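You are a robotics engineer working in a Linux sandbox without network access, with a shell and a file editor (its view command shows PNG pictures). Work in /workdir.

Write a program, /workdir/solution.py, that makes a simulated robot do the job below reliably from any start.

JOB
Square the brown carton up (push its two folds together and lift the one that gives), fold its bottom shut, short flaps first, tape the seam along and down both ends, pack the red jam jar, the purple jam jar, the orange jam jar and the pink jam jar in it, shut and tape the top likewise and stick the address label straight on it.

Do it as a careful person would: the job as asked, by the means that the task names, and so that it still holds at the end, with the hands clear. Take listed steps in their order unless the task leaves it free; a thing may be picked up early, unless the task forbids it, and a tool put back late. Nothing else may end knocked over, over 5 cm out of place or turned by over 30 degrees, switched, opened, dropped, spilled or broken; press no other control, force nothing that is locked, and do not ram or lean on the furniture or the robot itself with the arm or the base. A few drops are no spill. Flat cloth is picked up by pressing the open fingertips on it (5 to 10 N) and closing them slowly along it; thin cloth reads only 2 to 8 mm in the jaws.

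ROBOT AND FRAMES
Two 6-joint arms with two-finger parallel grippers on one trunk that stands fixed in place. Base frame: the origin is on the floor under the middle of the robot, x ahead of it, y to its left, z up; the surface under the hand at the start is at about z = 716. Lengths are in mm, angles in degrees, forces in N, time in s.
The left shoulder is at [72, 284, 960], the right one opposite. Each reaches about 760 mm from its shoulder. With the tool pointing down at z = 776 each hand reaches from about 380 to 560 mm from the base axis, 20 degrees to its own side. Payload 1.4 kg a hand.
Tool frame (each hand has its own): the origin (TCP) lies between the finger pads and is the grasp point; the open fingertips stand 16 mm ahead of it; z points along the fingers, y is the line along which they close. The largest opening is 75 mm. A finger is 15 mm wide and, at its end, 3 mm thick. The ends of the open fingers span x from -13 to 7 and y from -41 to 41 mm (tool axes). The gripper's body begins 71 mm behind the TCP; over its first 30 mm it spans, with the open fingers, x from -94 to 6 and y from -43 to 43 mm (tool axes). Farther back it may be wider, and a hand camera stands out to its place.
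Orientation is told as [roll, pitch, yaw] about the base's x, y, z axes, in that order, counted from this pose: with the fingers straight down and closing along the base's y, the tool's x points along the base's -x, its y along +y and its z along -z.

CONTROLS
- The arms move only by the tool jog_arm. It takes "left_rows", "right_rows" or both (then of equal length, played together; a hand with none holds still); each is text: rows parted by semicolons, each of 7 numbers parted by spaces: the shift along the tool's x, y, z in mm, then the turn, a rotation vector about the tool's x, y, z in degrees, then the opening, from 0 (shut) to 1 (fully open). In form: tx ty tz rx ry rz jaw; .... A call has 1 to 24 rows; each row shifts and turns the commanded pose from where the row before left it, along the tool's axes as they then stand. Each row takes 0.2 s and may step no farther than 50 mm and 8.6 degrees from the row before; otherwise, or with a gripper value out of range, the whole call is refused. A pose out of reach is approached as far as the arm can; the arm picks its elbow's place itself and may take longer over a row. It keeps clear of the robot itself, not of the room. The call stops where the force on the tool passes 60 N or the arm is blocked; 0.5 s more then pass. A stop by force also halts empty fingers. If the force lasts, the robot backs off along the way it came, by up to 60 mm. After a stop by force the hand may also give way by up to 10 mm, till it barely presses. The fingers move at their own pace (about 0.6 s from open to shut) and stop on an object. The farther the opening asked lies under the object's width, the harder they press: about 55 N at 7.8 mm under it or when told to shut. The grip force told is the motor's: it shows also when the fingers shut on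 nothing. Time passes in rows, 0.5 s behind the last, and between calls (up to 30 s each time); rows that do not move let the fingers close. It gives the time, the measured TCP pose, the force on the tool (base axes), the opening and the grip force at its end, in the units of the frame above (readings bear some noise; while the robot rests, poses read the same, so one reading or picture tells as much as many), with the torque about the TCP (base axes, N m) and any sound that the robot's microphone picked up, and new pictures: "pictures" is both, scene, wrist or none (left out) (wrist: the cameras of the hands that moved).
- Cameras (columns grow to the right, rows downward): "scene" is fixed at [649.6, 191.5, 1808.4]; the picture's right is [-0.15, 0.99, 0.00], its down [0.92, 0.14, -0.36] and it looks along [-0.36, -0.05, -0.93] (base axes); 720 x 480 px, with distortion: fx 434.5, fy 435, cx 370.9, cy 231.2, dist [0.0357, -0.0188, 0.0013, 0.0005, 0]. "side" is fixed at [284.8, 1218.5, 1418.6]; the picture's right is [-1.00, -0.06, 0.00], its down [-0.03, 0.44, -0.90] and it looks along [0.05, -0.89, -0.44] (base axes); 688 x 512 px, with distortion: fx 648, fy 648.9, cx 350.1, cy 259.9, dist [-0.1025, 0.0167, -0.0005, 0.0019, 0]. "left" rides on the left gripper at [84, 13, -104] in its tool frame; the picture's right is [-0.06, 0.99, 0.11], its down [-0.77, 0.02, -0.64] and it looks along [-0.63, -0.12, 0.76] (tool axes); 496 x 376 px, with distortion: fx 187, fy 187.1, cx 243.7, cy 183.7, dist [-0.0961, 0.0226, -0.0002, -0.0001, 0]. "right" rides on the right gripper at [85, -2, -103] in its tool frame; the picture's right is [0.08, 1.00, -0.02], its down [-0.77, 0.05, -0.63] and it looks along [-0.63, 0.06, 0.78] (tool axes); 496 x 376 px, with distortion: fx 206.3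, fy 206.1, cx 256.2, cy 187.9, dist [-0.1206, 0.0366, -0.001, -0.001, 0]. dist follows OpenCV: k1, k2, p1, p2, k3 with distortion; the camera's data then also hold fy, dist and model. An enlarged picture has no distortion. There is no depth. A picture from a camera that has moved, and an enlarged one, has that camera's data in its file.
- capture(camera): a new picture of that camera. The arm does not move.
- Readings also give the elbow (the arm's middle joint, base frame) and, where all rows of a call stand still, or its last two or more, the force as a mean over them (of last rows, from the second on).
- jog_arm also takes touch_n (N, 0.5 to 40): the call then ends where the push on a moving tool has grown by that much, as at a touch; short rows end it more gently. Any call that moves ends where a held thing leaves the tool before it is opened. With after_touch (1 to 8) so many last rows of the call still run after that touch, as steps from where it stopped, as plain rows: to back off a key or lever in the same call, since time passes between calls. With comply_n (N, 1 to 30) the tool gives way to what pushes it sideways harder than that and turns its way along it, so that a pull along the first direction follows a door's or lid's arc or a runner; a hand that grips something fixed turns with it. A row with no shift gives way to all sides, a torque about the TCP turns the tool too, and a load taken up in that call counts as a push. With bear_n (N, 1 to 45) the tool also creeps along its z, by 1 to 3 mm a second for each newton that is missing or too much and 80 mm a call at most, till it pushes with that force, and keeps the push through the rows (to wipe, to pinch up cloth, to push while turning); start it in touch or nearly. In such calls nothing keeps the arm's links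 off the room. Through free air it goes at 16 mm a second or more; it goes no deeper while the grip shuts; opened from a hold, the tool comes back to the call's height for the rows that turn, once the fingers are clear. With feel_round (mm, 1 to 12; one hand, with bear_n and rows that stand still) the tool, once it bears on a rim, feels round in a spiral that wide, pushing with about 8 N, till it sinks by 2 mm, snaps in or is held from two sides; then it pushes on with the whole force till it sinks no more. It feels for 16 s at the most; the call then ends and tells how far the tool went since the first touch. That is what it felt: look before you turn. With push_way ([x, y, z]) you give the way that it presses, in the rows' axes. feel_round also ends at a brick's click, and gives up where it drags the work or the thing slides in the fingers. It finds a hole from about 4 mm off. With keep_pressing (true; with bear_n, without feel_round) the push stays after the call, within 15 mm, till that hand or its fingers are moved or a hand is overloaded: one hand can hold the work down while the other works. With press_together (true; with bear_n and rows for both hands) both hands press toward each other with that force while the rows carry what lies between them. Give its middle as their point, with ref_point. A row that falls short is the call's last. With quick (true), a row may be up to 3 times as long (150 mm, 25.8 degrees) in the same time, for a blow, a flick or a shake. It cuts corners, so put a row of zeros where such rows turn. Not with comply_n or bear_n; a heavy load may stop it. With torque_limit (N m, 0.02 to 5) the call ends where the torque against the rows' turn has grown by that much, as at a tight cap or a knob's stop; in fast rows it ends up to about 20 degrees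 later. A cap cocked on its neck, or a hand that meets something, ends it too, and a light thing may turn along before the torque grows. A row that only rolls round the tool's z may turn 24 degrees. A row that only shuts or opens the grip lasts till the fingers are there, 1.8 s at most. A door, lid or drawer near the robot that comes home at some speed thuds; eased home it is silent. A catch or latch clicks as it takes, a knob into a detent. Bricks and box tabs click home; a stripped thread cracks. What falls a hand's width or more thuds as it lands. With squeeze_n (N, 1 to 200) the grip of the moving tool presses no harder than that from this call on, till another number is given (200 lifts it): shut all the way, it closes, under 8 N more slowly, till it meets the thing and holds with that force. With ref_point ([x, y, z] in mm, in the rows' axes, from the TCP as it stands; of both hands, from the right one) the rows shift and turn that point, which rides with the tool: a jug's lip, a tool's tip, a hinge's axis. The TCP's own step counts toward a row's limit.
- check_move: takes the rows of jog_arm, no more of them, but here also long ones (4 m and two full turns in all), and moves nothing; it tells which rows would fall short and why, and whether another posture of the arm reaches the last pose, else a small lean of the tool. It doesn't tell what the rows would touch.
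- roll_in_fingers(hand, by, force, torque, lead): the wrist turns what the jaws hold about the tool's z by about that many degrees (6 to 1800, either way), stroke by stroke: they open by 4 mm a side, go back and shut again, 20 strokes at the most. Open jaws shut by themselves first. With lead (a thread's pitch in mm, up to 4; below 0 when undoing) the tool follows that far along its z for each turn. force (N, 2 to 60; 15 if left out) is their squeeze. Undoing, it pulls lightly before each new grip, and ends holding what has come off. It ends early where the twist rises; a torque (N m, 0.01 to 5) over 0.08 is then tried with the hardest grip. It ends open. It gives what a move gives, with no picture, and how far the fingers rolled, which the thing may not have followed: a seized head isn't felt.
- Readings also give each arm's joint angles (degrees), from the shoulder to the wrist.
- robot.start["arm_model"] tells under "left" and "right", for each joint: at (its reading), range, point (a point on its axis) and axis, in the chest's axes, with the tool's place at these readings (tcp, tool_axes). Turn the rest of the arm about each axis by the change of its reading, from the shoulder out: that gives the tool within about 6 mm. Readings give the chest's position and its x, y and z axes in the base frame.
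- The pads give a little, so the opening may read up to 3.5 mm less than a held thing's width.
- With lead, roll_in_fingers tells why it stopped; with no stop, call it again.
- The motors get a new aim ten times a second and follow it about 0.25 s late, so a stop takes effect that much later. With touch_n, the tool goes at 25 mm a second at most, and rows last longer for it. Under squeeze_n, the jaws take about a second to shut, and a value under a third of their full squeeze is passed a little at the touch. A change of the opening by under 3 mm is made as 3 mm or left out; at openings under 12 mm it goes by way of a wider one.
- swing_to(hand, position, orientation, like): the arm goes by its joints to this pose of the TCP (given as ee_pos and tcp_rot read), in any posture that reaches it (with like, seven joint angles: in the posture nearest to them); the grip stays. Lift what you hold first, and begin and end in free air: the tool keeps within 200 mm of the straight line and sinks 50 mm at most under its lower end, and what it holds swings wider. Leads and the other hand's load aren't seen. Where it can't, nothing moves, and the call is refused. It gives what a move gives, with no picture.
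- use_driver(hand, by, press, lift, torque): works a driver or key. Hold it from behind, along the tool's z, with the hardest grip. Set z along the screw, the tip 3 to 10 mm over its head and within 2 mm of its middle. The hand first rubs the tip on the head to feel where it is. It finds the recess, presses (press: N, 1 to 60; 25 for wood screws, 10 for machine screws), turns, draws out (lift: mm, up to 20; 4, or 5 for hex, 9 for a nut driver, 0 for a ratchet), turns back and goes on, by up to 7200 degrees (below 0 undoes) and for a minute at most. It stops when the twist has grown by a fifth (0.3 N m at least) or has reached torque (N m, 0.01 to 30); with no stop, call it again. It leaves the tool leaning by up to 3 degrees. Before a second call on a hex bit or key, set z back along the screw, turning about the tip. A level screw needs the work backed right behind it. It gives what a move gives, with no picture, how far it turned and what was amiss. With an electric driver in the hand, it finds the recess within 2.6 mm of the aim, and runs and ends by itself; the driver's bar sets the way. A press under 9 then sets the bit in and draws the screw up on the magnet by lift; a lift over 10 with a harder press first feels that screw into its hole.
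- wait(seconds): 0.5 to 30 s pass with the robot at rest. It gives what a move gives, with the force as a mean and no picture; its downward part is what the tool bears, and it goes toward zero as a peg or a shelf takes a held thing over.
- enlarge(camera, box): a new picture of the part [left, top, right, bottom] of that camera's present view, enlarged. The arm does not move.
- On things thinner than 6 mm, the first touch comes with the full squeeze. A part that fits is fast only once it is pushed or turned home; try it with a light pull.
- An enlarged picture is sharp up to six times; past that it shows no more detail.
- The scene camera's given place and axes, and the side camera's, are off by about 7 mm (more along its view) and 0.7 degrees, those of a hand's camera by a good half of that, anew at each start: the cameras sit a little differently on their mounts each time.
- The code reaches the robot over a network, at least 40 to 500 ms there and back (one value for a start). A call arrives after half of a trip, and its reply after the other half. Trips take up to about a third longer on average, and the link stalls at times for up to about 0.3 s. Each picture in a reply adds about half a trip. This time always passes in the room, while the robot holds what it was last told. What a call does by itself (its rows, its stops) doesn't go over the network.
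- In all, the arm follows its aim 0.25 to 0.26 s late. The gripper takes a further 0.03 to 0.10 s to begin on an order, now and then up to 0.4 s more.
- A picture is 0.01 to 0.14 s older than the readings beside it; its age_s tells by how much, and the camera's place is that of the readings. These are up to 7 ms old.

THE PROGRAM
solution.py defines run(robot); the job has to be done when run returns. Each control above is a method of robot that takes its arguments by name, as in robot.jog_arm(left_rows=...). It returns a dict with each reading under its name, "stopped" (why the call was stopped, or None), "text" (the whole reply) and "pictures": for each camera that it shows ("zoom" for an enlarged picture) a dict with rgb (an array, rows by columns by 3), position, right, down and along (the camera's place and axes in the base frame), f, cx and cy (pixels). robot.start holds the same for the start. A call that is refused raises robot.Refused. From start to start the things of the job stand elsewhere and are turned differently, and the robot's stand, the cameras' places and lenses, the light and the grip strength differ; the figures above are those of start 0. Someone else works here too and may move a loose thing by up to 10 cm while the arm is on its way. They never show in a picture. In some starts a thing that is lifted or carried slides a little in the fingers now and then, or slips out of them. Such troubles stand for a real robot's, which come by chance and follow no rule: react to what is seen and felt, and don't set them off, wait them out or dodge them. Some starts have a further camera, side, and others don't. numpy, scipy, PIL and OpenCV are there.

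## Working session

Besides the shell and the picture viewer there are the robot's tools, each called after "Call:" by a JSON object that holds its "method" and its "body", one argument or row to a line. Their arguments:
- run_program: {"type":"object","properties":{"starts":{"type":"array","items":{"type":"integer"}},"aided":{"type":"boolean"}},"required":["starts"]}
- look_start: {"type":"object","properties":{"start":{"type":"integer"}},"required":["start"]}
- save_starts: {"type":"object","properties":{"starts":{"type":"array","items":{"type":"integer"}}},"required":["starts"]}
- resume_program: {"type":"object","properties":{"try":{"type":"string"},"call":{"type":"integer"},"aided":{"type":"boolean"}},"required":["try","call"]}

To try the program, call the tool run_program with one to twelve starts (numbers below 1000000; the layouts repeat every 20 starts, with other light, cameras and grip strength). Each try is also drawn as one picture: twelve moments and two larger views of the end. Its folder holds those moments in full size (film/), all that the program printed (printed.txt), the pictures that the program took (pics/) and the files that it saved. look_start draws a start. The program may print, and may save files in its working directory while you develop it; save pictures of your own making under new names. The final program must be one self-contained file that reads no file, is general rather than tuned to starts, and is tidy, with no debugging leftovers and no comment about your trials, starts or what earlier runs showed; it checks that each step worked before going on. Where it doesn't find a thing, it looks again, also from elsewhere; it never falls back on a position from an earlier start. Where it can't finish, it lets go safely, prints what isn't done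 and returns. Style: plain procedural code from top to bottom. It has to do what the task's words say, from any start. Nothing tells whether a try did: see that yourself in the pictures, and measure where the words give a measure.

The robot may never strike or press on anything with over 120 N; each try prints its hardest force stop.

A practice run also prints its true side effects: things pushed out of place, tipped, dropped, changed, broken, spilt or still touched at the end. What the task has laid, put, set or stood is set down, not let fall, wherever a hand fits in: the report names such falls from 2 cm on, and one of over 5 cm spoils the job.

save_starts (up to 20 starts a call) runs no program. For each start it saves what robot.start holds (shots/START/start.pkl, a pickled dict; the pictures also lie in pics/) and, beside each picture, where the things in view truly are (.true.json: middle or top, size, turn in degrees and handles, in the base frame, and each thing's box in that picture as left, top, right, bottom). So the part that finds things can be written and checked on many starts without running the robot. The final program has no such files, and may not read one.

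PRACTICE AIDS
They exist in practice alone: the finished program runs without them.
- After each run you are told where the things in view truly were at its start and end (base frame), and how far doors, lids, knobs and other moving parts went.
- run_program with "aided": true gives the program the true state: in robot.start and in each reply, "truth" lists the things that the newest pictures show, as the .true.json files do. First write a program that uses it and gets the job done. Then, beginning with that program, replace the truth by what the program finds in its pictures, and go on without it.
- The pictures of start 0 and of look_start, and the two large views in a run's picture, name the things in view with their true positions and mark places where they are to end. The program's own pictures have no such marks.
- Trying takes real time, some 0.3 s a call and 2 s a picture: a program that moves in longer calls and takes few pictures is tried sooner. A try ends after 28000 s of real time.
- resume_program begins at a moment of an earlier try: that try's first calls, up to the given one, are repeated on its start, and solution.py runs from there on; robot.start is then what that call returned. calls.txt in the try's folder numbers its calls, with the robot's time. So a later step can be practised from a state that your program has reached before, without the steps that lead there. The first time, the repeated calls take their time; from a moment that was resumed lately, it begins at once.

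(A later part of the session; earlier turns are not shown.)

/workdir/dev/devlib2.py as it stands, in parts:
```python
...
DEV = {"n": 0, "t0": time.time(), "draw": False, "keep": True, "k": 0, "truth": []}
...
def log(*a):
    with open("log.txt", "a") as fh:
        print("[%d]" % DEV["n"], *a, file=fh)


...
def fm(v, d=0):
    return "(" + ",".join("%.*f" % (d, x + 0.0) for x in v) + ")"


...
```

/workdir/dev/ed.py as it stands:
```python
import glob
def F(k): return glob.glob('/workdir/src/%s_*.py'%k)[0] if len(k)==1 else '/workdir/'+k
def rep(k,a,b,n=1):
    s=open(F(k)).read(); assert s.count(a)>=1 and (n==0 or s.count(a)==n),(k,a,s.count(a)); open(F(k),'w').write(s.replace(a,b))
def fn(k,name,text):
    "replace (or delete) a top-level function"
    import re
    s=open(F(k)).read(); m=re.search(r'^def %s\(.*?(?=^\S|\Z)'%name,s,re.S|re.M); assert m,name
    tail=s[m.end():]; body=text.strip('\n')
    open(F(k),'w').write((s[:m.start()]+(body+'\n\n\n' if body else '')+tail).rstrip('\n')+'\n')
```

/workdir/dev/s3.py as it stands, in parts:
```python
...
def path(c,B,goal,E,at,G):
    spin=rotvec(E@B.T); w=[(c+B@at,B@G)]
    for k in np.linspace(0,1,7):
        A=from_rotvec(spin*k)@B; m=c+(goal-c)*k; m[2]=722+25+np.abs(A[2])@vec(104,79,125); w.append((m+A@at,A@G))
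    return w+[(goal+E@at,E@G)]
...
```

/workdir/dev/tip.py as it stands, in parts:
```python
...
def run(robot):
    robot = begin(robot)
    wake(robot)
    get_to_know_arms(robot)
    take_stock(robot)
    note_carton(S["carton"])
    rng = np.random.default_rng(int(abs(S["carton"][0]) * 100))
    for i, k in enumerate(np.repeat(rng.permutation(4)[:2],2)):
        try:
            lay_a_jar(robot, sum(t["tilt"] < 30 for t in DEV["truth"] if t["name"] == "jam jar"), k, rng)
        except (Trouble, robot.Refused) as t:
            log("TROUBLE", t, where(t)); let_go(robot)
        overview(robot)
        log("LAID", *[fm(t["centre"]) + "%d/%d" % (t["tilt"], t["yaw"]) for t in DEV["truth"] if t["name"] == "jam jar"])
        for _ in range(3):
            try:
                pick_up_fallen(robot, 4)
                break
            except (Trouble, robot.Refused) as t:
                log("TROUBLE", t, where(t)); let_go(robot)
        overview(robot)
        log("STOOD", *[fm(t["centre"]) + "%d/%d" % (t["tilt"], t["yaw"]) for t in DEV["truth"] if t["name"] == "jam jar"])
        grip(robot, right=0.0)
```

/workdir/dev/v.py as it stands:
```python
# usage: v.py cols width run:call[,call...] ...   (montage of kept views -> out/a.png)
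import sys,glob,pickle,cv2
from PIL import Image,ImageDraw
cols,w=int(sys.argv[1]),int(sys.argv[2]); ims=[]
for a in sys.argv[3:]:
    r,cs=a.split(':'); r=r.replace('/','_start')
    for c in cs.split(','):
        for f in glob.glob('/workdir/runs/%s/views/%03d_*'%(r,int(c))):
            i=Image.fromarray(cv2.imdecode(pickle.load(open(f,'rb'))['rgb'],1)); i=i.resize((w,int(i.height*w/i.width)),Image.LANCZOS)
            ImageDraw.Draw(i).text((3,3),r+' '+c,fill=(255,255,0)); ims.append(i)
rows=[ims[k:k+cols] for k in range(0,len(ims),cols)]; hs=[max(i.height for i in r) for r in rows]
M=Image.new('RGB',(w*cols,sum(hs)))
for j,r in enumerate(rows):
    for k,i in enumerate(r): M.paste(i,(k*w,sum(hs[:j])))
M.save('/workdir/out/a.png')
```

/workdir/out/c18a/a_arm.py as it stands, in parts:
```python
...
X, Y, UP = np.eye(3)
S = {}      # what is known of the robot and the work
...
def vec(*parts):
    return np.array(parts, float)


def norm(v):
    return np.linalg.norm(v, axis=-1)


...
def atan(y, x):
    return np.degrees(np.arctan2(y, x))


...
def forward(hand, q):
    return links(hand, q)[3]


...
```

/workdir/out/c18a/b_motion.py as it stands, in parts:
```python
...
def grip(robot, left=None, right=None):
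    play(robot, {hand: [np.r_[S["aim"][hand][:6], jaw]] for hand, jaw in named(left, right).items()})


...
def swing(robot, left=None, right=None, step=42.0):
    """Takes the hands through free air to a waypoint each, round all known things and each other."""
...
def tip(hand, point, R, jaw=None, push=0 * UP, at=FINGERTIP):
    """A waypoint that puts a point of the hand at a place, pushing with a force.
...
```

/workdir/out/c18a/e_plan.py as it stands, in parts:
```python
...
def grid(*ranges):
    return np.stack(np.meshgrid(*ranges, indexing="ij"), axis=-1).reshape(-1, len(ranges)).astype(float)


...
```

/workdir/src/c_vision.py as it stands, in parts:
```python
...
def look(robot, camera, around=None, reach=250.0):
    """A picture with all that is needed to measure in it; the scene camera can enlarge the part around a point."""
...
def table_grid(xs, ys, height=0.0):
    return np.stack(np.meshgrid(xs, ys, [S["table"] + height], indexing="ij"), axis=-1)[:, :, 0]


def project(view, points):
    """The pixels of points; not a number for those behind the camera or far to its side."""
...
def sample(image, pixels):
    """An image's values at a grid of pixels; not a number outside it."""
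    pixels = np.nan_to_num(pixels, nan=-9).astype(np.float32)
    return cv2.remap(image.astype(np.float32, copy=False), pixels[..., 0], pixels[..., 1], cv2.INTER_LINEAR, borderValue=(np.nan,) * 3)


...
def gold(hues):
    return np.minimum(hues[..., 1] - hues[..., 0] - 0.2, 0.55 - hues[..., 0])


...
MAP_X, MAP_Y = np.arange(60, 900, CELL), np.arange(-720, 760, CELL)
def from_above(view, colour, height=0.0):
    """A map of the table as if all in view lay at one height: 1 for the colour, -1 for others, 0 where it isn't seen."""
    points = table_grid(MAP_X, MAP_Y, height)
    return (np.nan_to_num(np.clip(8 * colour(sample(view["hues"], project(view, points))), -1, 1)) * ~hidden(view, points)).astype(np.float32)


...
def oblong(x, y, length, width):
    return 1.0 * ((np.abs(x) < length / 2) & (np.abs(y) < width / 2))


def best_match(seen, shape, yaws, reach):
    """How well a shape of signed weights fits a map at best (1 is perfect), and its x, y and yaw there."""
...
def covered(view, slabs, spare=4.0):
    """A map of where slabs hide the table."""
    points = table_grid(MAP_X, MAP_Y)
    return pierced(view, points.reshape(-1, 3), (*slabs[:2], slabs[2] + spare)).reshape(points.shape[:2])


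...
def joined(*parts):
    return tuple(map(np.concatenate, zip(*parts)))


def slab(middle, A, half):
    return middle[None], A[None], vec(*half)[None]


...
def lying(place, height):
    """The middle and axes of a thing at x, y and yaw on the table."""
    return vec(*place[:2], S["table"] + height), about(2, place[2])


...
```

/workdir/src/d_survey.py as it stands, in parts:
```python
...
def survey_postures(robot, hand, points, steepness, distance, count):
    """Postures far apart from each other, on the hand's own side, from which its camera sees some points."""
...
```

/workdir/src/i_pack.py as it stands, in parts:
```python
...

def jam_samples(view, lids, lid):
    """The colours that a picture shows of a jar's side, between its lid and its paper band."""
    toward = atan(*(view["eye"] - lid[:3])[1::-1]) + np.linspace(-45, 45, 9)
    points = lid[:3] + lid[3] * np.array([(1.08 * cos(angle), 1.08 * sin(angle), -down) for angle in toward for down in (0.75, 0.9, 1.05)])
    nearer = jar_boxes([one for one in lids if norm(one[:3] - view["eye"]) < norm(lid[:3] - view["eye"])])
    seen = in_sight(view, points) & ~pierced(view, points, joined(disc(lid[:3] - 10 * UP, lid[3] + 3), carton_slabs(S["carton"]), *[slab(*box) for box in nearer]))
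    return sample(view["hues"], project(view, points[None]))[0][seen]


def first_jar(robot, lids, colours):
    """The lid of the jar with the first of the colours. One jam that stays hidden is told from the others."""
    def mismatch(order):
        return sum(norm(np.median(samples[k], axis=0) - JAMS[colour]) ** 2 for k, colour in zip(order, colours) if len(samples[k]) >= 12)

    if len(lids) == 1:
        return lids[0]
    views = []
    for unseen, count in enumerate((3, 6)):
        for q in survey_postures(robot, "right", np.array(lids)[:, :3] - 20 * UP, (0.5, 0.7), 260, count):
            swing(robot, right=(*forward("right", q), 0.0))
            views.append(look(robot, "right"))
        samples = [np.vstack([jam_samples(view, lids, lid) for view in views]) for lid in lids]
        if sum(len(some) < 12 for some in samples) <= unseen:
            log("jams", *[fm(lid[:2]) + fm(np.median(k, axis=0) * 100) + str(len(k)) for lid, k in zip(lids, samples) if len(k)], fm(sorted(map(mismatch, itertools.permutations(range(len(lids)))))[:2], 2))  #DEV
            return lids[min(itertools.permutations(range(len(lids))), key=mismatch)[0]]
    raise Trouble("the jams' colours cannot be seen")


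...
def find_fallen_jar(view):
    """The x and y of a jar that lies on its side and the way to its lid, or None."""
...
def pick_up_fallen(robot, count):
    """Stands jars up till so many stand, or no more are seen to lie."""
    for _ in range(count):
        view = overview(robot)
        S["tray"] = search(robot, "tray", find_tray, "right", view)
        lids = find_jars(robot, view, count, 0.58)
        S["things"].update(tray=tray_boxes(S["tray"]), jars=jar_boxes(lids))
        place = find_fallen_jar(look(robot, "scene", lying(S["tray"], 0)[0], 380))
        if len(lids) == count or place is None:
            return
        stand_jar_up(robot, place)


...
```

Call:
{"method": "run_program", "body": {
  "starts": [0,2,4,7,10,11],
  "aided": true
}}

```text
start 0: the program ran to its end; ended at 430 s after 235 calls; force stops 0; side effects: none; picture: runs/106_start0/film.png
truly, at the start (base frame, mm): brown carton middle [369.0, 43.0, 718.0], turned -121.0 degrees; jam jar middle [200.0, -473.0, 756.0], turned 165.0 degrees; brown carton inside top [333.0, 65.0, 794.0], turned -121.0 degrees; jam jar middle [276.0, -470.0, 756.0], turned 31.0 degrees; jam jar middle [204.0, -359.0, 756.0], turned -46.0 degrees; jam jar middle [297.0, -369.0, 756.0], turned 140.0 degrees; address label middle [305.0, 418.0, 791.0], turned -88.0 degrees; brown carton back bottom flap middle [218.0, -41.0, 727.0], turned to 0.0 degrees (shut 90.0, open 0.0); brown carton back wall middle [292.0, -85.0, 727.0], turned to 178.0 degrees (shut 90.0, open 0.0); brown carton right bottom flap middle [208.0, -64.0, 720.0], turned to -0.0 degrees (shut 90.0, open 0.0); brown carton right wall middle [279.0, -107.0, 720.0], turned to 2.0 degrees (shut 90.0, open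 0.0); brown carton front bottom flap middle [295.0, 88.0, 718.0], turned to 0.0 degrees (shut 90.0, open 0.0); brown carton left bottom flap middle [311.0, 107.0, 724.0], turned to 0.0 degrees (shut 90.0, open 0.0); brown carton left wall middle [382.0, 65.0, 724.0], turned to 2.0 degrees (shut 90.0, open 0.0); brown carton back top flap middle [366.0, -130.0, 727.0], turned to 0.0 degrees (shut 90.0, open 0.0); brown carton right top flap middle [350.0, -149.0, 720.0], turned to -0.0 degrees (shut 90.0, open 0.0)
truly, at the end (base frame, mm): brown carton middle [369.0, 43.0, 718.0], turned -121.0 degrees; jam jar middle [200.0, -473.0, 756.0], turned 165.0 degrees; brown carton inside top [333.0, 65.0, 794.0], turned -121.0 degrees; jam jar middle [409.0, -548.0, 751.0], turned -109.0 degrees; jam jar middle [248.0, -399.0, 748.0], turned -161.0 degrees; jam jar middle [300.0, -366.0, 756.0], turned 142.0 degrees; address label middle [305.0, 418.0, 791.0], turned -88.0 degrees; hand towel middle [186.0, -833.0, 877.0], its own corners [[44.0, -1067.0, 877.0], [342.0, -1050.0, 877.0], [322.0, -608.0, 877.0], [24.0, -625.0, 877.0]], 100% lying open; soap bar drawer middle [213.0, -768.0, 771.0], slid to 0.0 (shut 0.0, open 270.0); jar tray middle [258.0, -417.0, 721.0], turned 173.0 degrees; label feeder middle [331.0, 419.0, 753.0], turned -88.0 degrees
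truly, parts that move: brown carton back bottom flap turns from 90 (shut) to 0 (open) degrees: 0 at the start, 0 to 0 on the way, 0 at the end; brown carton back wall turns from 90 (shut) to 0 (open) degrees: 178 at the start, 178 to 178 on the way, 178 at the end; brown carton right bottom flap turns from 90 (shut) to 0 (open) degrees: -0 at the start, -0 to -0 on the way, -0 at the end; brown carton right wall turns from 90 (shut) to 0 (open) degrees: 2 at the start, 2 to 2 on the way, 2 at the end; brown carton front bottom flap turns from 90 (shut) to 0 (open) degrees: 0 at the start, 0 to 0 on the way, 0 at the end; brown carton left bottom flap turns from 90 (shut) to 0 (open) degrees: 0 at the start, 0 to 0 on the way, 0 at the end; brown carton left wall turns from 90 (shut) to 0 (open) degrees: 2 at the start, 2 to 2 on the way, 2 at the end; brown carton back top flap turns from 90 (shut) to 0 (open) degrees: 0 at the start, 0 to 0 on the way, 0 at the end

start 2: the program ran to its end; ended at 461 s after 229 calls; force stops 0; side effects: none; picture: runs/106_start2/film.png
truly, at the start (base frame, mm): jam jar middle [361.0, -297.0, 760.0], turned 146.0 degrees; brown carton inside top [461.0, 131.0, 797.0], turned -116.0 degrees; jam jar middle [409.0, -232.0, 760.0], turned 15.0 degrees; jam jar middle [455.0, -356.0, 760.0], turned -19.0 degrees; jam jar middle [480.0, -281.0, 760.0], turned 119.0 degrees; address label middle [549.0, 507.0, 793.0], turned -115.0 degrees; hand towel middle [296.0, -746.0, 879.0], its own corners [[135.0, -967.0, 879.0], [434.0, -975.0, 879.0], [450.0, -533.0, 879.0], [151.0, -525.0, 879.0]], 100% lying open; soap bar drawer middle [329.0, -684.0, 774.0], slid to 0.0 (shut 0.0, open 270.0); jar tray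 middle [424.0, -307.0, 724.0], turned 54.0 degrees; label feeder middle [572.0, 495.0, 756.0], turned -115.0 degrees; red tape gun middle [530.0, 320.0, 747.0], turned 0.0 degrees; brown carton left bottom flap middle [436.0, 171.0, 727.0], turned to 0.0 degrees (shut 90.0, open 0.0); brown carton front bottom flap middle [422.0, 150.0, 720.0], turned to 0.0 degrees (shut 90.0, open 0.0)
truly, at the end (base frame, mm): brown carton middle [499.0, 112.0, 720.0], turned -116.0 degrees; jam jar middle [372.0, -340.0, 751.0], turned -123.0 degrees; brown carton inside top [461.0, 131.0, 797.0], turned -116.0 degrees; jam jar middle [562.0, -455.0, 755.0], turned 159.0 degrees; jam jar middle [455.0, -358.0, 760.0], turned -19.0 degrees; jam jar middle [475.0, -304.0, 751.0], turned 85.0 degrees; address label middle [549.0, 507.0, 793.0], turned -115.0 degrees; hand towel middle [296.0, -746.0, 879.0], its own corners [[135.0, -967.0, 879.0], [434.0, -975.0, 879.0], [450.0, -533.0, 879.0], [151.0, -525.0, 879.0]], 100% lying open; soap bar drawer middle [329.0, -684.0, 774.0], slid to 0.0 (shut 0.0, open 270.0)
truly, parts that move: soap bar drawer slides from 0 (shut) to 270 (open) mm: 0 at the start, 0 to 0 on the way, 0 at the end; brown carton left bottom flap turns from 90 (shut) to 0 (open) degrees: 0 at the start, 0 to 0 on the way, 0 at the end; brown carton front bottom flap turns from 90 (shut) to 0 (open) degrees: 0 at the start, 0 to 0 on the way, 0 at the end; moth block drawer slides from 0 (shut) to 270 (open) mm: 0 at the start, 0 to 0 on the way, 0 at the end; brown carton left wall turns from 90 (shut) to 0 (open) degrees: 2 at the start, 2 to 2 on the way, 2 at the end; brown carton back bottom flap turns from 90 (shut) to 0 (open) degrees: 0 at the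 start, 0 to 0 on the way, 0 at the end; brown carton back wall turns from 90 (shut) to 0 (open) degrees: 178 at the start, 178 to 178 on the way, 178 at the end; brown carton left top flap turns from 90 (shut) to 0 (open) degrees: 0 at the start, 0 to 0 on the way, 0 at the end

start 4: the program ran to its end; ended at 413 s after 261 calls; force stops 0; side effects: none; picture: runs/106_start4/film.png
truly, at the start (base frame, mm): brown carton middle [321.0, 45.0, 730.0], turned -89.0 degrees; jam jar middle [297.0, -417.0, 769.0], turned 116.0 degrees; brown carton inside top [279.0, 45.0, 807.0], turned -89.0 degrees; jam jar middle [307.0, -343.0, 769.0], turned 126.0 degrees; jam jar middle [227.0, -348.0, 769.0], turned 51.0 degrees; jam jar middle [229.0, -415.0, 769.0], turned 14.0 degrees; address label middle [430.0, 412.0, 804.0], turned -97.0 degrees; label feeder middle [456.0, 409.0, 766.0], turned -97.0 degrees; red tape gun middle [370.0, 246.0, 757.0], turned 3.0 degrees; jar tray middle [275.0, -385.0, 734.0], turned 174.0 degrees; brown carton right bottom flap middle [241.0, -130.0, 733.0], turned to -0.0 degrees (shut 90.0, open 0.0); brown carton back wall middle [323.0, -104.0, 739.0], turned to 178.0 degrees (shut 90.0, open 0.0); brown carton back bottom flap middle [236.0, -105.0, 739.0], turned to 0.0 degrees (shut 90.0, open 0.0); brown carton back top flap middle [409.0, -104.0, 739.0], turned to 0.0 degrees (shut 90.0, open 0.0); brown carton left wall middle [321.0, 71.0, 737.0], turned to 2.0 degrees (shut 90.0, open 0.0); brown carton left bottom flap middle [239.0, 70.0, 737.0], turned to 0.0 degrees (shut 90.0, open 0.0)
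truly, at the end (base frame, mm): brown carton middle [321.0, 45.0, 730.0], turned -89.0 degrees; jam jar middle [317.0, -450.0, 769.0], turned 114.0 degrees; brown carton inside top [279.0, 45.0, 807.0], turned -89.0 degrees; jam jar middle [440.0, -452.0, 764.0], turned -44.0 degrees; jam jar middle [408.0, -549.0, 764.0], turned -56.0 degrees; jam jar middle [454.0, -304.0, 764.0], turned -122.0 degrees; address label middle [430.0, 412.0, 804.0], turned -97.0 degrees; hand towel middle [151.0, -811.0, 889.0], its own corners [[-7.0, -1034.0, 889.0], [292.0, -1039.0, 889.0], [303.0, -596.0, 889.0], [5.0, -591.0, 889.0]], 100% lying open; soap bar drawer middle [183.0, -748.0, 784.0], slid to 0.0 (shut 0.0, open 270.0); jar tray middle [274.0, -386.0, 734.0], turned 174.0 degrees
truly, parts that move: brown carton right bottom flap turns from 90 (shut) to 0 (open) degrees: -0 at the start, -0 to -0 on the way, -0 at the end; brown carton back wall turns from 90 (shut) to 0 (open) degrees: 178 at the start, 178 to 178 on the way, 178 at the end; brown carton back bottom flap turns from 90 (shut) to 0 (open) degrees: 0 at the start, 0 to 0 on the way, 0 at the end; brown carton back top flap turns from 90 (shut) to 0 (open) degrees: 0 at the start, 0 to 0 on the way, 0 at the end; brown carton left wall turns from 90 (shut) to 0 (open) degrees: 2 at the start, 2 to 2 on the way, 2 at the end; brown carton left bottom flap turns from 90 (shut) to 0 (open) degrees: 0 at the start, 0 to 0 on the way, 0 at the end; soap bar drawer slides from 0 (shut) to 270 (open) mm: 0 at the start, 0 to 0 on the way, 0 at the end; moth block drawer slides from 0 (shut) to 270 (open) mm: 0 at the start, 0 to 0 on the way, 0 at the end

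start 7: the program ran to its end; ended at 467 s after 266 calls; force stops 0; side effects: none; picture: runs/106_start7/film.png
truly, at the start (base frame, mm): brown carton middle [425.0, -54.0, 725.0], turned -115.0 degrees; jam jar middle [414.0, -411.0, 763.0], turned 178.0 degrees; brown carton inside top [387.0, -36.0, 802.0], turned -115.0 degrees; jam jar middle [430.0, -516.0, 763.0], turned -149.0 degrees; jam jar middle [326.0, -513.0, 763.0], turned 113.0 degrees; jam jar middle [331.0, -434.0, 763.0], turned -36.0 degrees; address label middle [481.0, 346.0, 799.0], turned -104.0 degrees; label feeder middle [506.0, 340.0, 761.0], turned -104.0 degrees; red tape gun middle [456.0, 195.0, 752.0], turned -5.0 degrees; hand towel middle [174.0, -869.0, 884.0], its own corners [[5.0, -1082.0, 884.0], [303.0, -1104.0, 884.0], [338.0, -663.0, 884.0], [40.0, -641.0, 884.0]], 100% lying open; soap bar drawer middle [210.0, -808.0, 779.0], slid to 0.0 (shut 0.0, open 270.0); jar tray middle [375.0, -462.0, 729.0], turned 176.0 degrees; brown carton left bottom flap middle [361.0, 4.0, 732.0], turned to 0.0 degrees (shut 90.0, open 0.0); brown carton front bottom flap middle [347.0, -17.0, 725.0], turned to 0.0 degrees (shut 90.0, open 0.0)
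truly, at the end (base frame, mm): brown carton middle [425.0, -54.0, 725.0], turned -115.0 degrees; jam jar middle [555.0, -504.0, 758.0], turned -15.0 degrees; brown carton inside top [387.0, -36.0, 802.0], turned -115.0 degrees; jam jar middle [544.0, -325.0, 758.0], turned -41.0 degrees; jam jar middle [312.0, -505.0, 763.0], turned 114.0 degrees; jam jar middle [522.0, -610.0, 758.0], turned 9.0 degrees; address label middle [481.0, 346.0, 799.0], turned -104.0 degrees; hand towel middle [174.0, -869.0, 884.0], its own corners [[5.0, -1082.0, 884.0], [303.0, -1104.0, 884.0], [338.0, -663.0, 884.0], [40.0, -641.0, 884.0]], 100% lying open; soap bar drawer middle [210.0, -808.0, 779.0], slid to 0.0 (shut 0.0, open 270.0); jar tray middle [375.0, -460.0, 729.0], turned 176.0 degrees
truly, parts that move: soap bar drawer slides from 0 (shut) to 270 (open) mm: 0 at the start, 0 to 0 on the way, 0 at the end; brown carton left bottom flap turns from 90 (shut) to 0 (open) degrees: 0 at the start, 0 to 0 on the way, 0 at the end; brown carton front bottom flap turns from 90 (shut) to 0 (open) degrees: 0 at the start, 0 to 0 on the way, 0 at the end; brown carton right top flap turns from 90 (shut) to 0 (open) degrees: -0 at the start, -0 to -0 on the way, -0 at the end; brown carton right wall turns from 90 (shut) to 0 (open) degrees: 2 at the start, 2 to 2 on the way, 2 at the end; brown carton back top flap turns from 90 (shut) to 0 (open) degrees: 0 at the start, 0 to 0 on the way, 0 at the end; brown carton back wall turns from 90 (shut) to 0 (open) degrees: 178 at the start, 178 to 178 on the way, 178 at the end; brown carton right bottom flap turns from 90 (shut) to 0 (open) degrees: -0 at the start, -0 to -0 on the way, -0 at the end

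start 10: the program ran to its end; ended at 285 s after 187 calls; force stops 0; side effects: none; picture: runs/106_start10/film.png
truly, at the start (base frame, mm): brown carton middle [360.0, 188.0, 722.0], turned -88.0 degrees; jam jar middle [407.0, -265.0, 759.0], turned -36.0 degrees; brown carton inside top [318.0, 187.0, 799.0], turned -88.0 degrees; jam jar middle [459.0, -202.0, 759.0], turned -87.0 degrees; jam jar middle [336.0, -184.0, 759.0], turned -140.0 degrees; jam jar middle [422.0, -131.0, 759.0], turned 127.0 degrees; address label middle [370.0, 560.0, 796.0], turned -51.0 degrees; jar tray middle [410.0, -191.0, 726.0], turned 132.0 degrees; brown carton right bottom flap middle [285.0, 10.0, 725.0], turned to -0.0 degrees (shut 90.0, open 0.0); brown carton back bottom flap middle [280.0, 35.0, 731.0], turned to 0.0 degrees (shut 90.0, open 0.0); brown carton left bottom flap middle [277.0, 210.0, 729.0], turned to 0.0 degrees (shut 90.0, open 0.0); brown carton back wall middle [366.0, 39.0, 731.0], turned to 178.0 degrees (shut 90.0, open 0.0); brown carton front bottom flap middle [274.0, 185.0, 722.0], turned to 0.0 degrees (shut 90.0, open 0.0); brown carton left wall middle [359.0, 214.0, 729.0], turned to 2.0 degrees (shut 90.0, open 0.0); brown carton back top flap middle [452.0, 42.0, 731.0], turned to 0.0 degrees (shut 90.0, open 0.0); brown carton left top flap middle [442.0, 217.0, 729.0], turned to 0.0 degrees (shut 90.0, open 0.0)
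truly, at the end (base frame, mm): brown carton middle [360.0, 188.0, 722.0], turned -88.0 degrees; jam jar middle [401.0, -270.0, 759.0], turned -33.0 degrees; brown carton inside top [318.0, 187.0, 799.0], turned -88.0 degrees; jam jar middle [478.0, -388.0, 746.0], turned -122.0 degrees; jam jar middle [338.0, -194.0, 759.0], turned -117.0 degrees; jam jar middle [422.0, -132.0, 759.0], turned 127.0 degrees; address label middle [370.0, 560.0, 796.0], turned -51.0 degrees; hand towel middle [337.0, -679.0, 881.0], its own corners [[210.0, -920.0, 881.0], [507.0, -886.0, 881.0], [460.0, -446.0, 881.0], [163.0, -480.0, 881.0]], 100% lying open; soap bar drawer middle [361.0, -612.0, 776.0], slid to 0.0 (shut 0.0, open 270.0); label feeder middle [390.0, 577.0, 758.0], turned -51.0 degrees
truly, parts that move: brown carton right bottom flap turns from 90 (shut) to 0 (open) degrees: -0 at the start, -0 to -0 on the way, -0 at the end; brown carton back bottom flap turns from 90 (shut) to 0 (open) degrees: 0 at the start, 0 to 0 on the way, 0 at the end; brown carton left bottom flap turns from 90 (shut) to 0 (open) degrees: 0 at the start, 0 to 0 on the way, 0 at the end; brown carton back wall turns from 90 (shut) to 0 (open) degrees: 178 at the start, 178 to 178 on the way, 178 at the end; brown carton front bottom flap turns from 90 (shut) to 0 (open) degrees: 0 at the start, 0 to 0 on the way, 0 at the end; brown carton left wall turns from 90 (shut) to 0 (open) degrees: 2 at the start, 2 to 2 on the way, 2 at the end; brown carton back top flap turns from 90 (shut) to 0 (open) degrees: 0 at the start, 0 to 0 on the way, 0 at the end; brown carton left top flap turns from 90 (shut) to 0 (open) degrees: 0 at the start, 0 to 0 on the way, 0 at the end

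start 11: the program ran to its end; ended at 401 s after 251 calls; force stops 0; side effects: none; picture: runs/106_start11/film.png
truly, at the start (base frame, mm): brown carton middle [348.0, 9.0, 730.0], turned -93.0 degrees; jam jar middle [367.0, -402.0, 765.0], turned 61.0 degrees; brown carton inside top [306.0, 11.0, 807.0], turned -93.0 degrees; jam jar middle [301.0, -464.0, 765.0], turned 128.0 degrees; jam jar middle [327.0, -524.0, 765.0], turned -150.0 degrees; jam jar middle [400.0, -490.0, 765.0], turned -28.0 degrees; address label middle [375.0, 349.0, 803.0], turned -93.0 degrees; brown carton left bottom flap middle [267.0, 38.0, 736.0], turned to 0.0 degrees (shut 90.0, open 0.0); brown carton front bottom flap middle [261.0, 13.0, 730.0], turned to 0.0 degrees (shut 90.0, open 0.0); brown carton left wall middle [349.0, 34.0, 736.0], turned to 2.0 degrees (shut 90.0, open 0.0); brown carton back bottom flap middle [253.0, -136.0, 739.0], turned to 0.0 degrees (shut 90.0, open 0.0); jar tray middle [350.0, -479.0, 734.0], turned -149.0 degrees; brown carton back wall middle [340.0, -141.0, 739.0], turned to 178.0 degrees (shut 90.0, open 0.0); brown carton right bottom flap middle [256.0, -162.0, 732.0], turned to -0.0 degrees (shut 90.0, open 0.0); brown carton left top flap middle [431.0, 29.0, 736.0], turned to 0.0 degrees (shut 90.0, open 0.0); brown carton front top flap middle [434.0, 4.0, 730.0], turned to 0.0 degrees (shut 90.0, open 0.0)
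truly, at the end (base frame, mm): brown carton middle [348.0, 9.0, 730.0], turned -93.0 degrees; jam jar middle [386.0, -378.0, 765.0], turned 56.0 degrees; brown carton inside top [306.0, 11.0, 807.0], turned -93.0 degrees; jam jar middle [220.0, -569.0, 760.0], turned 27.0 degrees; jam jar middle [487.0, -363.0, 760.0], turned -65.0 degrees; jam jar middle [508.0, -585.0, 760.0], turned 41.0 degrees; address label middle [375.0, 349.0, 803.0], turned -93.0 degrees; hand towel middle [155.0, -862.0, 889.0], its own corners [[0.0, -1087.0, 889.0], [299.0, -1088.0, 889.0], [304.0, -645.0, 889.0], [5.0, -644.0, 889.0]], 100% lying open; soap bar drawer middle [186.0, -799.0, 784.0], slid to 0.0 (shut 0.0, open 270.0); jar tray middle [363.0, -463.0, 734.0], turned -150.0 degrees
truly, parts that move: brown carton left bottom flap turns from 90 (shut) to 0 (open) degrees: 0 at the start, 0 to 0 on the way, 0 at the end; brown carton front bottom flap turns from 90 (shut) to 0 (open) degrees: 0 at the start, 0 to 0 on the way, 0 at the end; brown carton left wall turns from 90 (shut) to 0 (open) degrees: 2 at the start, 2 to 2 on the way, 2 at the end; brown carton back bottom flap turns from 90 (shut) to 0 (open) degrees: 0 at the start, 0 to 0 on the way, 0 at the end; brown carton back wall turns from 90 (shut) to 0 (open) degrees: 178 at the start, 178 to 178 on the way, 178 at the end; brown carton right bottom flap turns from 90 (shut) to 0 (open) degrees: -0 at the start, -0 to -0 on the way, -0 at the end; brown carton left top flap turns from 90 (shut) to 0 (open) degrees: 0 at the start, 0 to 0 on the way, 0 at the end; brown carton front top flap turns from 90 (shut) to 0 (open) degrees: 0 at the start, 0 to 0 on the way, 0 at the end
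```

```bash
cd /workdir && for s in 0 2 4 7 10 11; do echo "== $s"; grep -h "LAID\|STOOD\|TROUBLE\|across\|goal\|>>" runs/106_start$s/log.txt | cut -c1-170; done
```

```text
== 0
[80] LAID (200,-473,756)0/165 (283,-480,756)0/-3 (204,-359,756)0/-46 (297,-367,756)0/140
[86] STOOD (200,-473,756)0/165 (283,-480,756)0/-3 (204,-359,756)0/-46 (297,-367,756)0/140
[105] LAID (200,-473,756)0/165 (331,-462,752)82/-34 (204,-359,756)0/-46 (297,-367,756)0/140
[115] @ across -1 42 in hand #1 (11,-5,13) g57.4 F (-1,-0,-1)
[115] TROUBLE the fallen jar was missed pick_up_fallen:2172 stand_jar_up:2146
[130] @ across -1 35 in hand #1 (15,-6,12) g58.5 F (-0,-0,-0)
[130] TROUBLE the fallen jar was missed pick_up_fallen:2172 stand_jar_up:2146
[145] @ across -1 42 in hand #1 (13,-4,16) g56.2 F (-0,0,-0)
[145] TROUBLE the fallen jar was missed pick_up_fallen:2172 stand_jar_up:2146
[152] STOOD (200,-473,756)0/165 (317,-447,750)85/-50 (204,-359,756)0/-46 (297,-367,756)0/140
[170] LAID (200,-473,756)0/165 (303,-450,747)90/-53 (212,-366,756)0/-55 (297,-367,756)0/140
[180] @ across -1 35 in hand #1 (20,-10,18) g58.5 F (-0,0,-0)
[180] TROUBLE the fallen jar was missed pick_up_fallen:2172 stand_jar_up:2146
[195] @ across -1 35 in hand #1 (5,-0,11) g54.8 F (-1,0,-1)
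[196] goal (406,-547,718) (0,0,-120)
[207] STOOD (200,-473,756)0/165 (409,-548,751)0/-109 (212,-366,756)0/-55 (297,-367,756)0/140
[227] LAID (200,-473,756)0/165 (409,-548,751)0/-109 (248,-399,748)90/-161 (300,-366,756)0/142
[234] STOOD (200,-473,756)0/165 (409,-548,751)0/-109 (248,-399,748)90/-161 (300,-366,756)0/142
== 2
[80] LAID (392,-295,751)90/-137 (409,-232,760)0/15 (455,-356,760)0/-19 (480,-281,760)0/119
[91] @ across 1 21 in hand #0 (-22,4,7) g65.0 F (0,0,-1)
[91] TROUBLE the fallen jar was missed pick_up_fallen:2172 stand_jar_up:2146
[108] @ across 1 21 in hand #0 (-22,5,9) g64.1 F (0,0,-3)
[108] TROUBLE the fallen jar was missed pick_up_fallen:2172 stand_jar_up:2146
[124] @ across 1 21 in hand #0 (-21,5,12) g63.3 F (0,-0,-4)
[124] TROUBLE the fallen jar was missed pick_up_fallen:2172 stand_jar_up:2146
[133] STOOD (393,-294,751)90/-137 (410,-231,760)0/15 (455,-356,760)0/-19 (487,-275,760)0/117
[151] LAID (373,-319,751)90/-128 (417,-228,760)0/22 (455,-358,760)0/-19 (487,-275,760)0/117
[158] STOOD (373,-319,751)90/-128 (417,-228,760)0/22 (455,-358,760)0/-19 (487,-275,760)0/117
[177] LAID (373,-319,751)90/-128 (413,-222,760)0/23 (455,-358,760)0/-19 (454,-278,751)90/93
[184] STOOD (373,-319,751)90/-128 (413,-222,760)0/23 (455,-358,760)0/-19 (454,-278,751)90/93
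[203] LAID (357,-341,751)90/-126 (376,-252,751)90/146 (455,-358,760)0/-19 (455,-297,751)90/94
[213] @ across -1 28 in hand #1 (-23,-2,17) g53.8 F (0,4,-7)
[214] goal (548,-458,718) (0,0,0)
[228] STOOD (372,-340,751)90/-123 (562,-455,755)0/159 (455,-358,760)0/-19 (475,-304,751)90/85
== 4
[80] LAID (297,-417,769)0/116 (307,-343,769)0/127 (264,-310,765)82/16 (229,-415,769)0/14
[94] @ across -1 21 in hand #2 (-24,20,27) g0.0 F (-3,0,-17)
[94] TROUBLE the fallen jar was missed pick_up_fallen:2172 stand_jar_up:2146
[109] @ across -1 28 in hand #2 (3,-3,5) g61.0 F (-1,0,-2)
[109] TROUBLE the fallen jar was missed pick_up_fallen:2172 stand_jar_up:2146
[123] @ across -1 28 in hand #2 (-25,1,16) g50.3 F (-2,-0,-10)
[124] goal (411,-534,729) (0,0,-120)
[140]    >> right hand out of reach, approached as far as the arm can: row 1 (row 1: the arm would meet the robot's body; short by 6.0 mm and 4.0 degrees)
[141]    >> right hand out of reach, approached as far as the arm can: row 1 (row 1: the arm would meet the robot's body; short by 13.0 mm and 8.0 degrees)
[142]    >> right hand out of reach, approached as far as the arm can: row 3 (row 3: the arm would meet the robot's body; short by 7.0 mm and 1.0 degrees)
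[143]    >> right hand out of reach, approached as far as the arm can: row 1 (row 1: the arm would meet the robot's body; short by 13.0 mm and 2.0 degrees)
[143] TROUBLE the hand is held back pick_up_fallen:2172 stand_jar_up:2141 home_in:1198
[151] STOOD (309,-439,769)0/118 (281,-378,760)90/-72 (406,-543,764)0/-57 (228,-416,769)0/14
[169] LAID (309,-439,769)0/118 (281,-378,760)90/-72 (408,-549,764)0/-56 (228,-416,769)0/14
[177]    >> right hand out of reach, approached as far as the arm can: row 6 (row 6: the arm would meet the robot's body; short by 6.0 mm and 0.0 degrees)
[178]    >> right hand out of reach, approached as far as the arm can: row 1 (row 1: the arm would meet the robot's body; short by 13.0 mm and 0.0 degrees)
[180] @ across 1 28 in hand #1 (7,0,13) g54.0 F (1,0,-1)
[181] goal (441,-444,729) (0,0,-105)
[193] STOOD (317,-450,769)0/114 (441,-451,764)0/-44 (408,-549,764)0/-56 (220,-419,769)0/14
[212] LAID (317,-450,769)0/114 (441,-451,764)0/-44 (408,-549,764)0/-56 (266,-387,761)90/-46
[222] @ across -1 21 in hand #3 (-5,-1,2) g53.3 F (0,-0,-1)
[223] goal (456,-339,729) (0,0,-90)
[234] STOOD (317,-450,769)0/114 (441,-451,764)0/-44 (408,-549,764)0/-56 (457,-319,764)0/-122
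[253] LAID (317,-450,769)0/114 (440,-452,764)0/-44 (408,-549,764)0/-56 (454,-304,764)0/-122
[260] STOOD (317,-450,769)0/114 (440,-452,764)0/-44 (408,-549,764)0/-56 (454,-304,764)0/-122
== 7
[80] LAID (414,-411,763)0/178 (385,-492,754)90/-125 (325,-513,763)0/113 (331,-434,763)0/-36
[90] @ across 1 21 in hand #1 (2,3,5) g51.7 F (-0,-0,-2)
[91] goal (537,-355,724) (0,0,-90)
[103] STOOD (415,-408,763)0/178 (539,-329,758)0/-40 (312,-506,763)0/114 (331,-434,763)0/-36
[122] LAID (415,-408,763)0/178 (544,-325,758)0/-41 (312,-506,763)0/114 (331,-434,763)0/-36
[129] STOOD (415,-408,763)0/178 (544,-325,758)0/-41 (312,-506,763)0/114 (331,-434,763)0/-36
[147] LAID (416,-408,763)0/178 (544,-325,758)0/-41 (312,-506,763)0/114 (362,-401,757)84/-3
[162] @ across -1 42 g0.0 F (-2,-4,-15)
[162] TROUBLE the fallen jar was missed pick_up_fallen:2172 stand_jar_up:2146
[181] @ across -1 42 g0.0 F (-1,-4,-15)
[181] TROUBLE the fallen jar was missed pick_up_fallen:2172 stand_jar_up:2146
[200] @ across -1 42 g0.0 F (-2,-2,-14)
[200] TROUBLE the fallen jar was missed pick_up_fallen:2172 stand_jar_up:2146
[206] STOOD (414,-415,763)0/-102 (544,-325,758)0/-41 (312,-506,763)0/114 (359,-403,757)84/-16
[225] LAID (386,-441,754)90/-45 (544,-325,758)0/-41 (312,-506,763)0/114 (348,-400,757)84/-30
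[235] @ across 1 21 in hand #0 (-10,-0,7) g51.7 F (-0,0,-0)
[236] goal (552,-535,724) (0,0,-90)
[251] @ across -1 35 in hand #3 (1,0,6) g51.3 F (0,0,-0)
[252] goal (522,-610,724) (0,0,0)
[265] STOOD (555,-504,758)0/-15 (544,-325,758)0/-41 (312,-505,763)0/114 (522,-610,758)0/9
== 10
[80] LAID (408,-273,759)0/-37 (412,-215,751)90/-78 (337,-184,759)0/-140 (423,-132,759)0/127
[94] @ across 1 28 in hand #1 (25,4,10) g49.9 F (-1,-0,-4)
[95] goal (543,-372,721) (0,0,-90)
[108] STOOD (402,-270,759)0/-30 (543,-382,754)0/-14 (331,-185,759)0/-149 (423,-132,759)0/127
[127] LAID (402,-270,759)0/-30 (478,-388,746)90/-122 (331,-185,759)0/-149 (423,-132,759)0/127
[134] STOOD (402,-270,759)0/-30 (478,-388,746)90/-122 (331,-185,759)0/-149 (423,-132,759)0/127
[152] LAID (401,-270,759)0/-32 (478,-388,746)90/-122 (330,-189,759)0/-150 (422,-132,759)0/127
[161] STOOD (401,-270,759)0/-32 (478,-388,746)90/-122 (330,-189,759)0/-150 (422,-132,759)0/127
[179] LAID (401,-270,759)0/-33 (478,-388,746)90/-122 (338,-194,759)0/-117 (422,-132,759)0/127
[186] STOOD (401,-270,759)0/-33 (478,-388,746)90/-122 (338,-194,759)0/-117 (422,-132,759)0/127
== 11
[80] LAID (371,-399,765)0/60 (299,-469,765)0/150 (327,-524,765)0/-150 (400,-490,765)0/-28
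[86] STOOD (371,-399,765)0/60 (299,-469,765)0/150 (327,-524,765)0/-150 (400,-490,765)0/-28
[105] LAID (371,-399,765)0/60 (296,-430,761)81/-176 (327,-524,765)0/-150 (400,-490,765)0/-28
[116] @ across -1 42 in hand #1 (9,-1,10) g48.3 F (-0,1,1)
[117] goal (217,-566,729) (0,0,-30)
[130] STOOD (371,-399,765)0/60 (220,-569,760)0/27 (327,-524,765)0/-150 (400,-490,765)0/-28
[149] LAID (371,-399,765)0/60 (220,-569,760)0/27 (327,-524,765)0/-150 (372,-505,757)90/25
[163] @ across -1 21 g0.0 F (1,-0,-10)
[163] TROUBLE the fallen jar was missed pick_up_fallen:2172 stand_jar_up:2146
[178] @ across 1 21 in hand #2 (-3,-0,5) g48.2 F (-0,-0,-0)
[179] goal (487,-390,729) (0,0,-90)
[196] @ across 1 21 in hand #3 (1,-2,5) g47.8 F (0,-0,-1)
[197] goal (247,-360,729) (0,0,-135)
[209] STOOD (371,-395,765)0/58 (220,-569,760)0/27 (487,-363,760)0/-65 (262,-344,760)0/81
[227] LAID (382,-387,765)0/55 (220,-569,760)0/27 (487,-363,760)0/-65 (282,-375,757)79/52
[237] @ across -1 28 in hand #3 (12,-1,10) g47.6 F (-0,-0,-1)
[238] goal (506,-588,729) (0,0,-105)
[250] STOOD (386,-378,765)0/56 (220,-569,760)0/27 (487,-363,760)0/-65 (508,-585,760)0/41
```

```bash
cd /workdir && python3 - <<'E'
import sys; sys.path.insert(0,'dev')
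from ed import *
fn('i','find_fallen_jar','''def find_fallen_jar(view, around, reach):
    """The frame of a jar that lies on its side near a place, with x toward its lid, or None."""
    def foreign(hues):
        return np.fmin(norm((hues - tray)[..., :2]), norm(hues[..., :2])) * 4 - 0.4

    known = joined(*[slab(*box) for name, boxes in S["things"].items() if name != "tray" for box in boxes])
    free = (S["on table"] > -12) & ~covered(dict(view, eye=view["eye"] - 30 * UP), (known[0] - 30 * UP, *known[1:]), 1)
    points = table_grid(MAP_X, MAP_Y)
    bare = free & (norm(points[..., :2] - S["tray"][:2]) < 100) & (from_above(view, card) > 0)
    tray = np.median(sample(view["hues"], project(view, points))[bare], axis=0) if bare.any() else 0 * X
    lid = (from_above(view, gold, 30) > 0) & free & (norm(points - around) < reach)
    free &= cv2.blur(1.0 * lid, (41, 41)) * 41 ** 2 > 8
    score, place = best_match(from_above(view, foreign, 30) * free, lambda x, y: 3 * oblong(x, y, 68, 50) - oblong(x, y, 84, 66), np.arange(0, 180, 15), 56)
    offsets = (points - place)[lid, :2]
    offsets = offsets[norm(offsets) < 46]
    log("fallen %.2f" % score, fm(place), len(offsets))  #DEV
    return vec(*place[:2], atan(*offsets.mean(axis=0)[::-1])) if score > 0.45 and len(offsets) > 8 else None
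''')
E
python3 dev/v.py 4 320 106/2:85,86,156,157 106/10:132,133 106/0:110,233 106/0:115 106/2:91 106/4:94 106/7:162; grep -h "fallen\|lid " runs/106_start2/log.txt | sed -n 1,60p | grep -h "\[15[0-9]\]\|\[8[0-9]\]";  grep -h "fallen\|lid " runs/106_start10/log.txt | grep "\[13[0-4]\]"; grep -h "fallen\|lid " runs/106_start0/log.txt | grep "\[23[0-4]\]"
```

```text
[83] lid  0.88 (484.0,-282.0,789.8,26.0) #3 ERR (4,-1,-6)
[83] lid  0.88 (412.0,-232.0,789.8,26.5) #1 ERR (3,0,-6)
[83] lid  0.83 (459.0,-358.0,789.8,26.5) #2 ERR (4,-2,-6)
[85] fallen 0.76 (400,-304,135) 22
[154] lid  0.88 (492.0,-276.0,789.8,26.0) #3 ERR (5,-1,-6)
[154] lid  0.84 (420.0,-228.0,789.8,26.5) #1 ERR (3,0,-6)
[154] lid  0.82 (460.0,-360.0,789.8,26.5) #2 ERR (5,-2,-6)
[156] fallen 0.76 (368,-316,135) 0
[130] lid  0.86 (402.0,-271.0,793.2,24.0) #0 ERR (0,-1,0)
[130] lid  0.77 (330.0,-185.0,793.2,23.5) #2 ERR (-1,0,0)
[130] lid  0.72 (422.0,-133.0,793.2,24.5) #3 ERR (-1,-1,0)
[132] fallen 0.30 (764,176,165) 0
[230] lid  0.91 (198.0,-471.0,789.8,25.5) #0 ERR (-2,2,-2)
[230] lid  0.87 (407.0,-542.0,789.8,26.0) #1 ERR (-2,6,3)
[230] lid  0.66 (297.0,-364.0,789.8,25.5) #3 ERR (-3,2,-2)
[232] fallen 0.46 (236,-392,105) 4
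```

View /workdir/out/a.png

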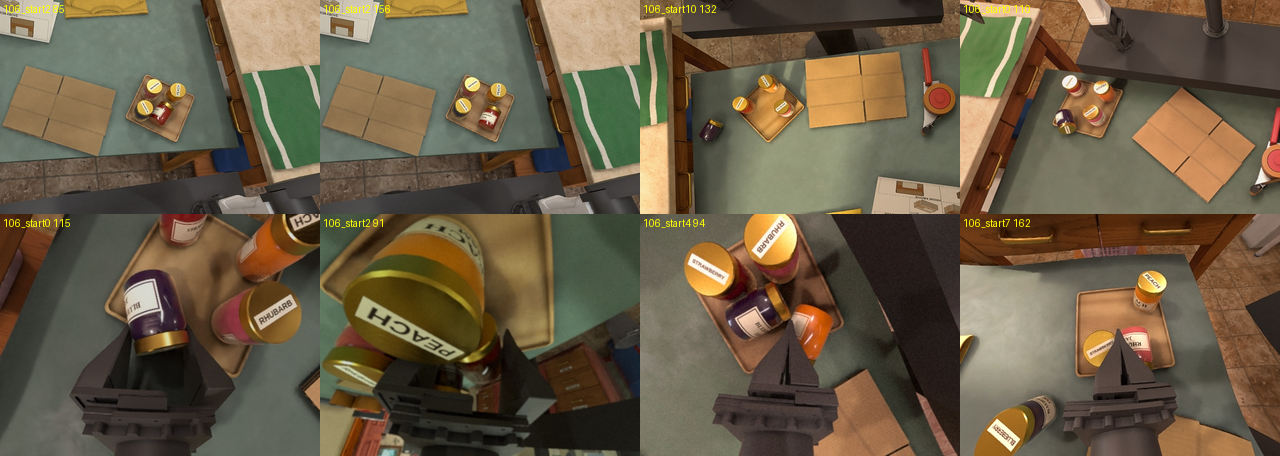

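```bash
cd /workdir && python3 - <<'E'
import sys; sys.path.insert(0,'dev')
from ed import *
rep('i','''def jam_samples(''','''def close_views(robot, points, steepness, count):
    for q in survey_postures(robot, "right", points, steepness, 260, count):
        swing(robot, right=(*forward("right", q), 0.0))
        yield look(robot, "right")


def jam_samples(''')
rep('i','''        for q in survey_postures(robot, "right", np.array(lids)[:, :3] - 20 * UP, (0.5, 0.7), 260, count):
            swing(robot, right=(*forward("right", q), 0.0))
            views.append(look(robot, "right"))
        samples''','''        views += close_views(robot, np.array(lids)[:, :3] - 20 * UP, (0.5, 0.7), count)
        samples''')
fn('i','find_fallen_jar','''def find_fallen_jar(views):
    """The x and y of a jar that lies on its side and the way to its lid, or None."""
    def maps(view):
        """Where a picture shows a colour that is neither the tray's nor the table's, and where gold."""
        def foreign(hues):
            return np.fmin(norm((hues - tray)[..., :2]), norm(hues[..., :2])) * 4 - 0.4

        free = (S["on table"] > -12) & ~covered(dict(view, eye=view["eye"] - 30 * UP), (known[0] - 30 * UP, *known[1:]), 1)
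        bare = free & (norm(points - S["tray"][:2]) < 90) & (from_above(view, brown, 30) != 0)
        tray = np.median(sample(view["hues"], project(view, table_grid(MAP_X, MAP_Y, 30)))[bare], axis=0) if bare.any() else 0 * X
        return from_above(view, foreign, 30) * free, from_above(view, gold, 30) * free

    points = table_grid(MAP_X, MAP_Y)[..., :2]
    known = joined(*[slab(*box) for name, boxes in S["things"].items() if name != "tray" for box in boxes])
    seen = np.array([maps(view) for view in views])
    body, lid = seen.sum(axis=0) / (np.abs(seen).sum(axis=0) + 0.3)
    DEV["maps"] = body, lid  #DEV
    score, place = best_match(body * (cv2.blur(1.0 * (lid > 0), (41, 41)) > 0.003), lambda x, y: 3 * oblong(x, y, 68, 50) - oblong(x, y, 84, 66), np.arange(0, 180, 10), 56)
    offsets = (points - place[:2])[(lid > 0) & (norm(points - place[:2]) < 46)]
    log("fallen %.2f" % score, fm(place), len(offsets))  #DEV
    return vec(*place[:2], atan(*offsets.mean(axis=0)[::-1])) if score > 0.4 and len(offsets) > 5 else None
''')
rep('i','''        place = find_fallen_jar(look(robot, "scene", lying(S["tray"], 0)[0], 380))
        if len(lids) == count or place is None:
            return
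''','''        if len(lids) == count:
            return
        middle = lying(S["tray"], 30)[0]
        place = find_fallen_jar([look(robot, "scene", middle, 380), *close_views(robot, middle + grid((-130, 0, 130), (-130, 0, 130), [0]), (0.85, 1), 4)])
        if place is None:
            return
''')
s=open('dev/tip.py').read()
open('dev/tip2.py','w').write(s[:s.index('        for _ in range(3):')]+'''        global stand_jar_up
        stand_jar_up = lambda *a: 1 / 0
        try:
            pick_up_fallen(robot, 4)
        except ZeroDivisionError:
            pass
        log("SEEN")
        grip(robot, right=0.0)
''')
rep('dev/tip2.py','np.repeat(rng.permutation(4)[:2],2)','rng.permutation(4)[:3]')
E
./mk dev/tip2.py
```

```text
(no output)
```

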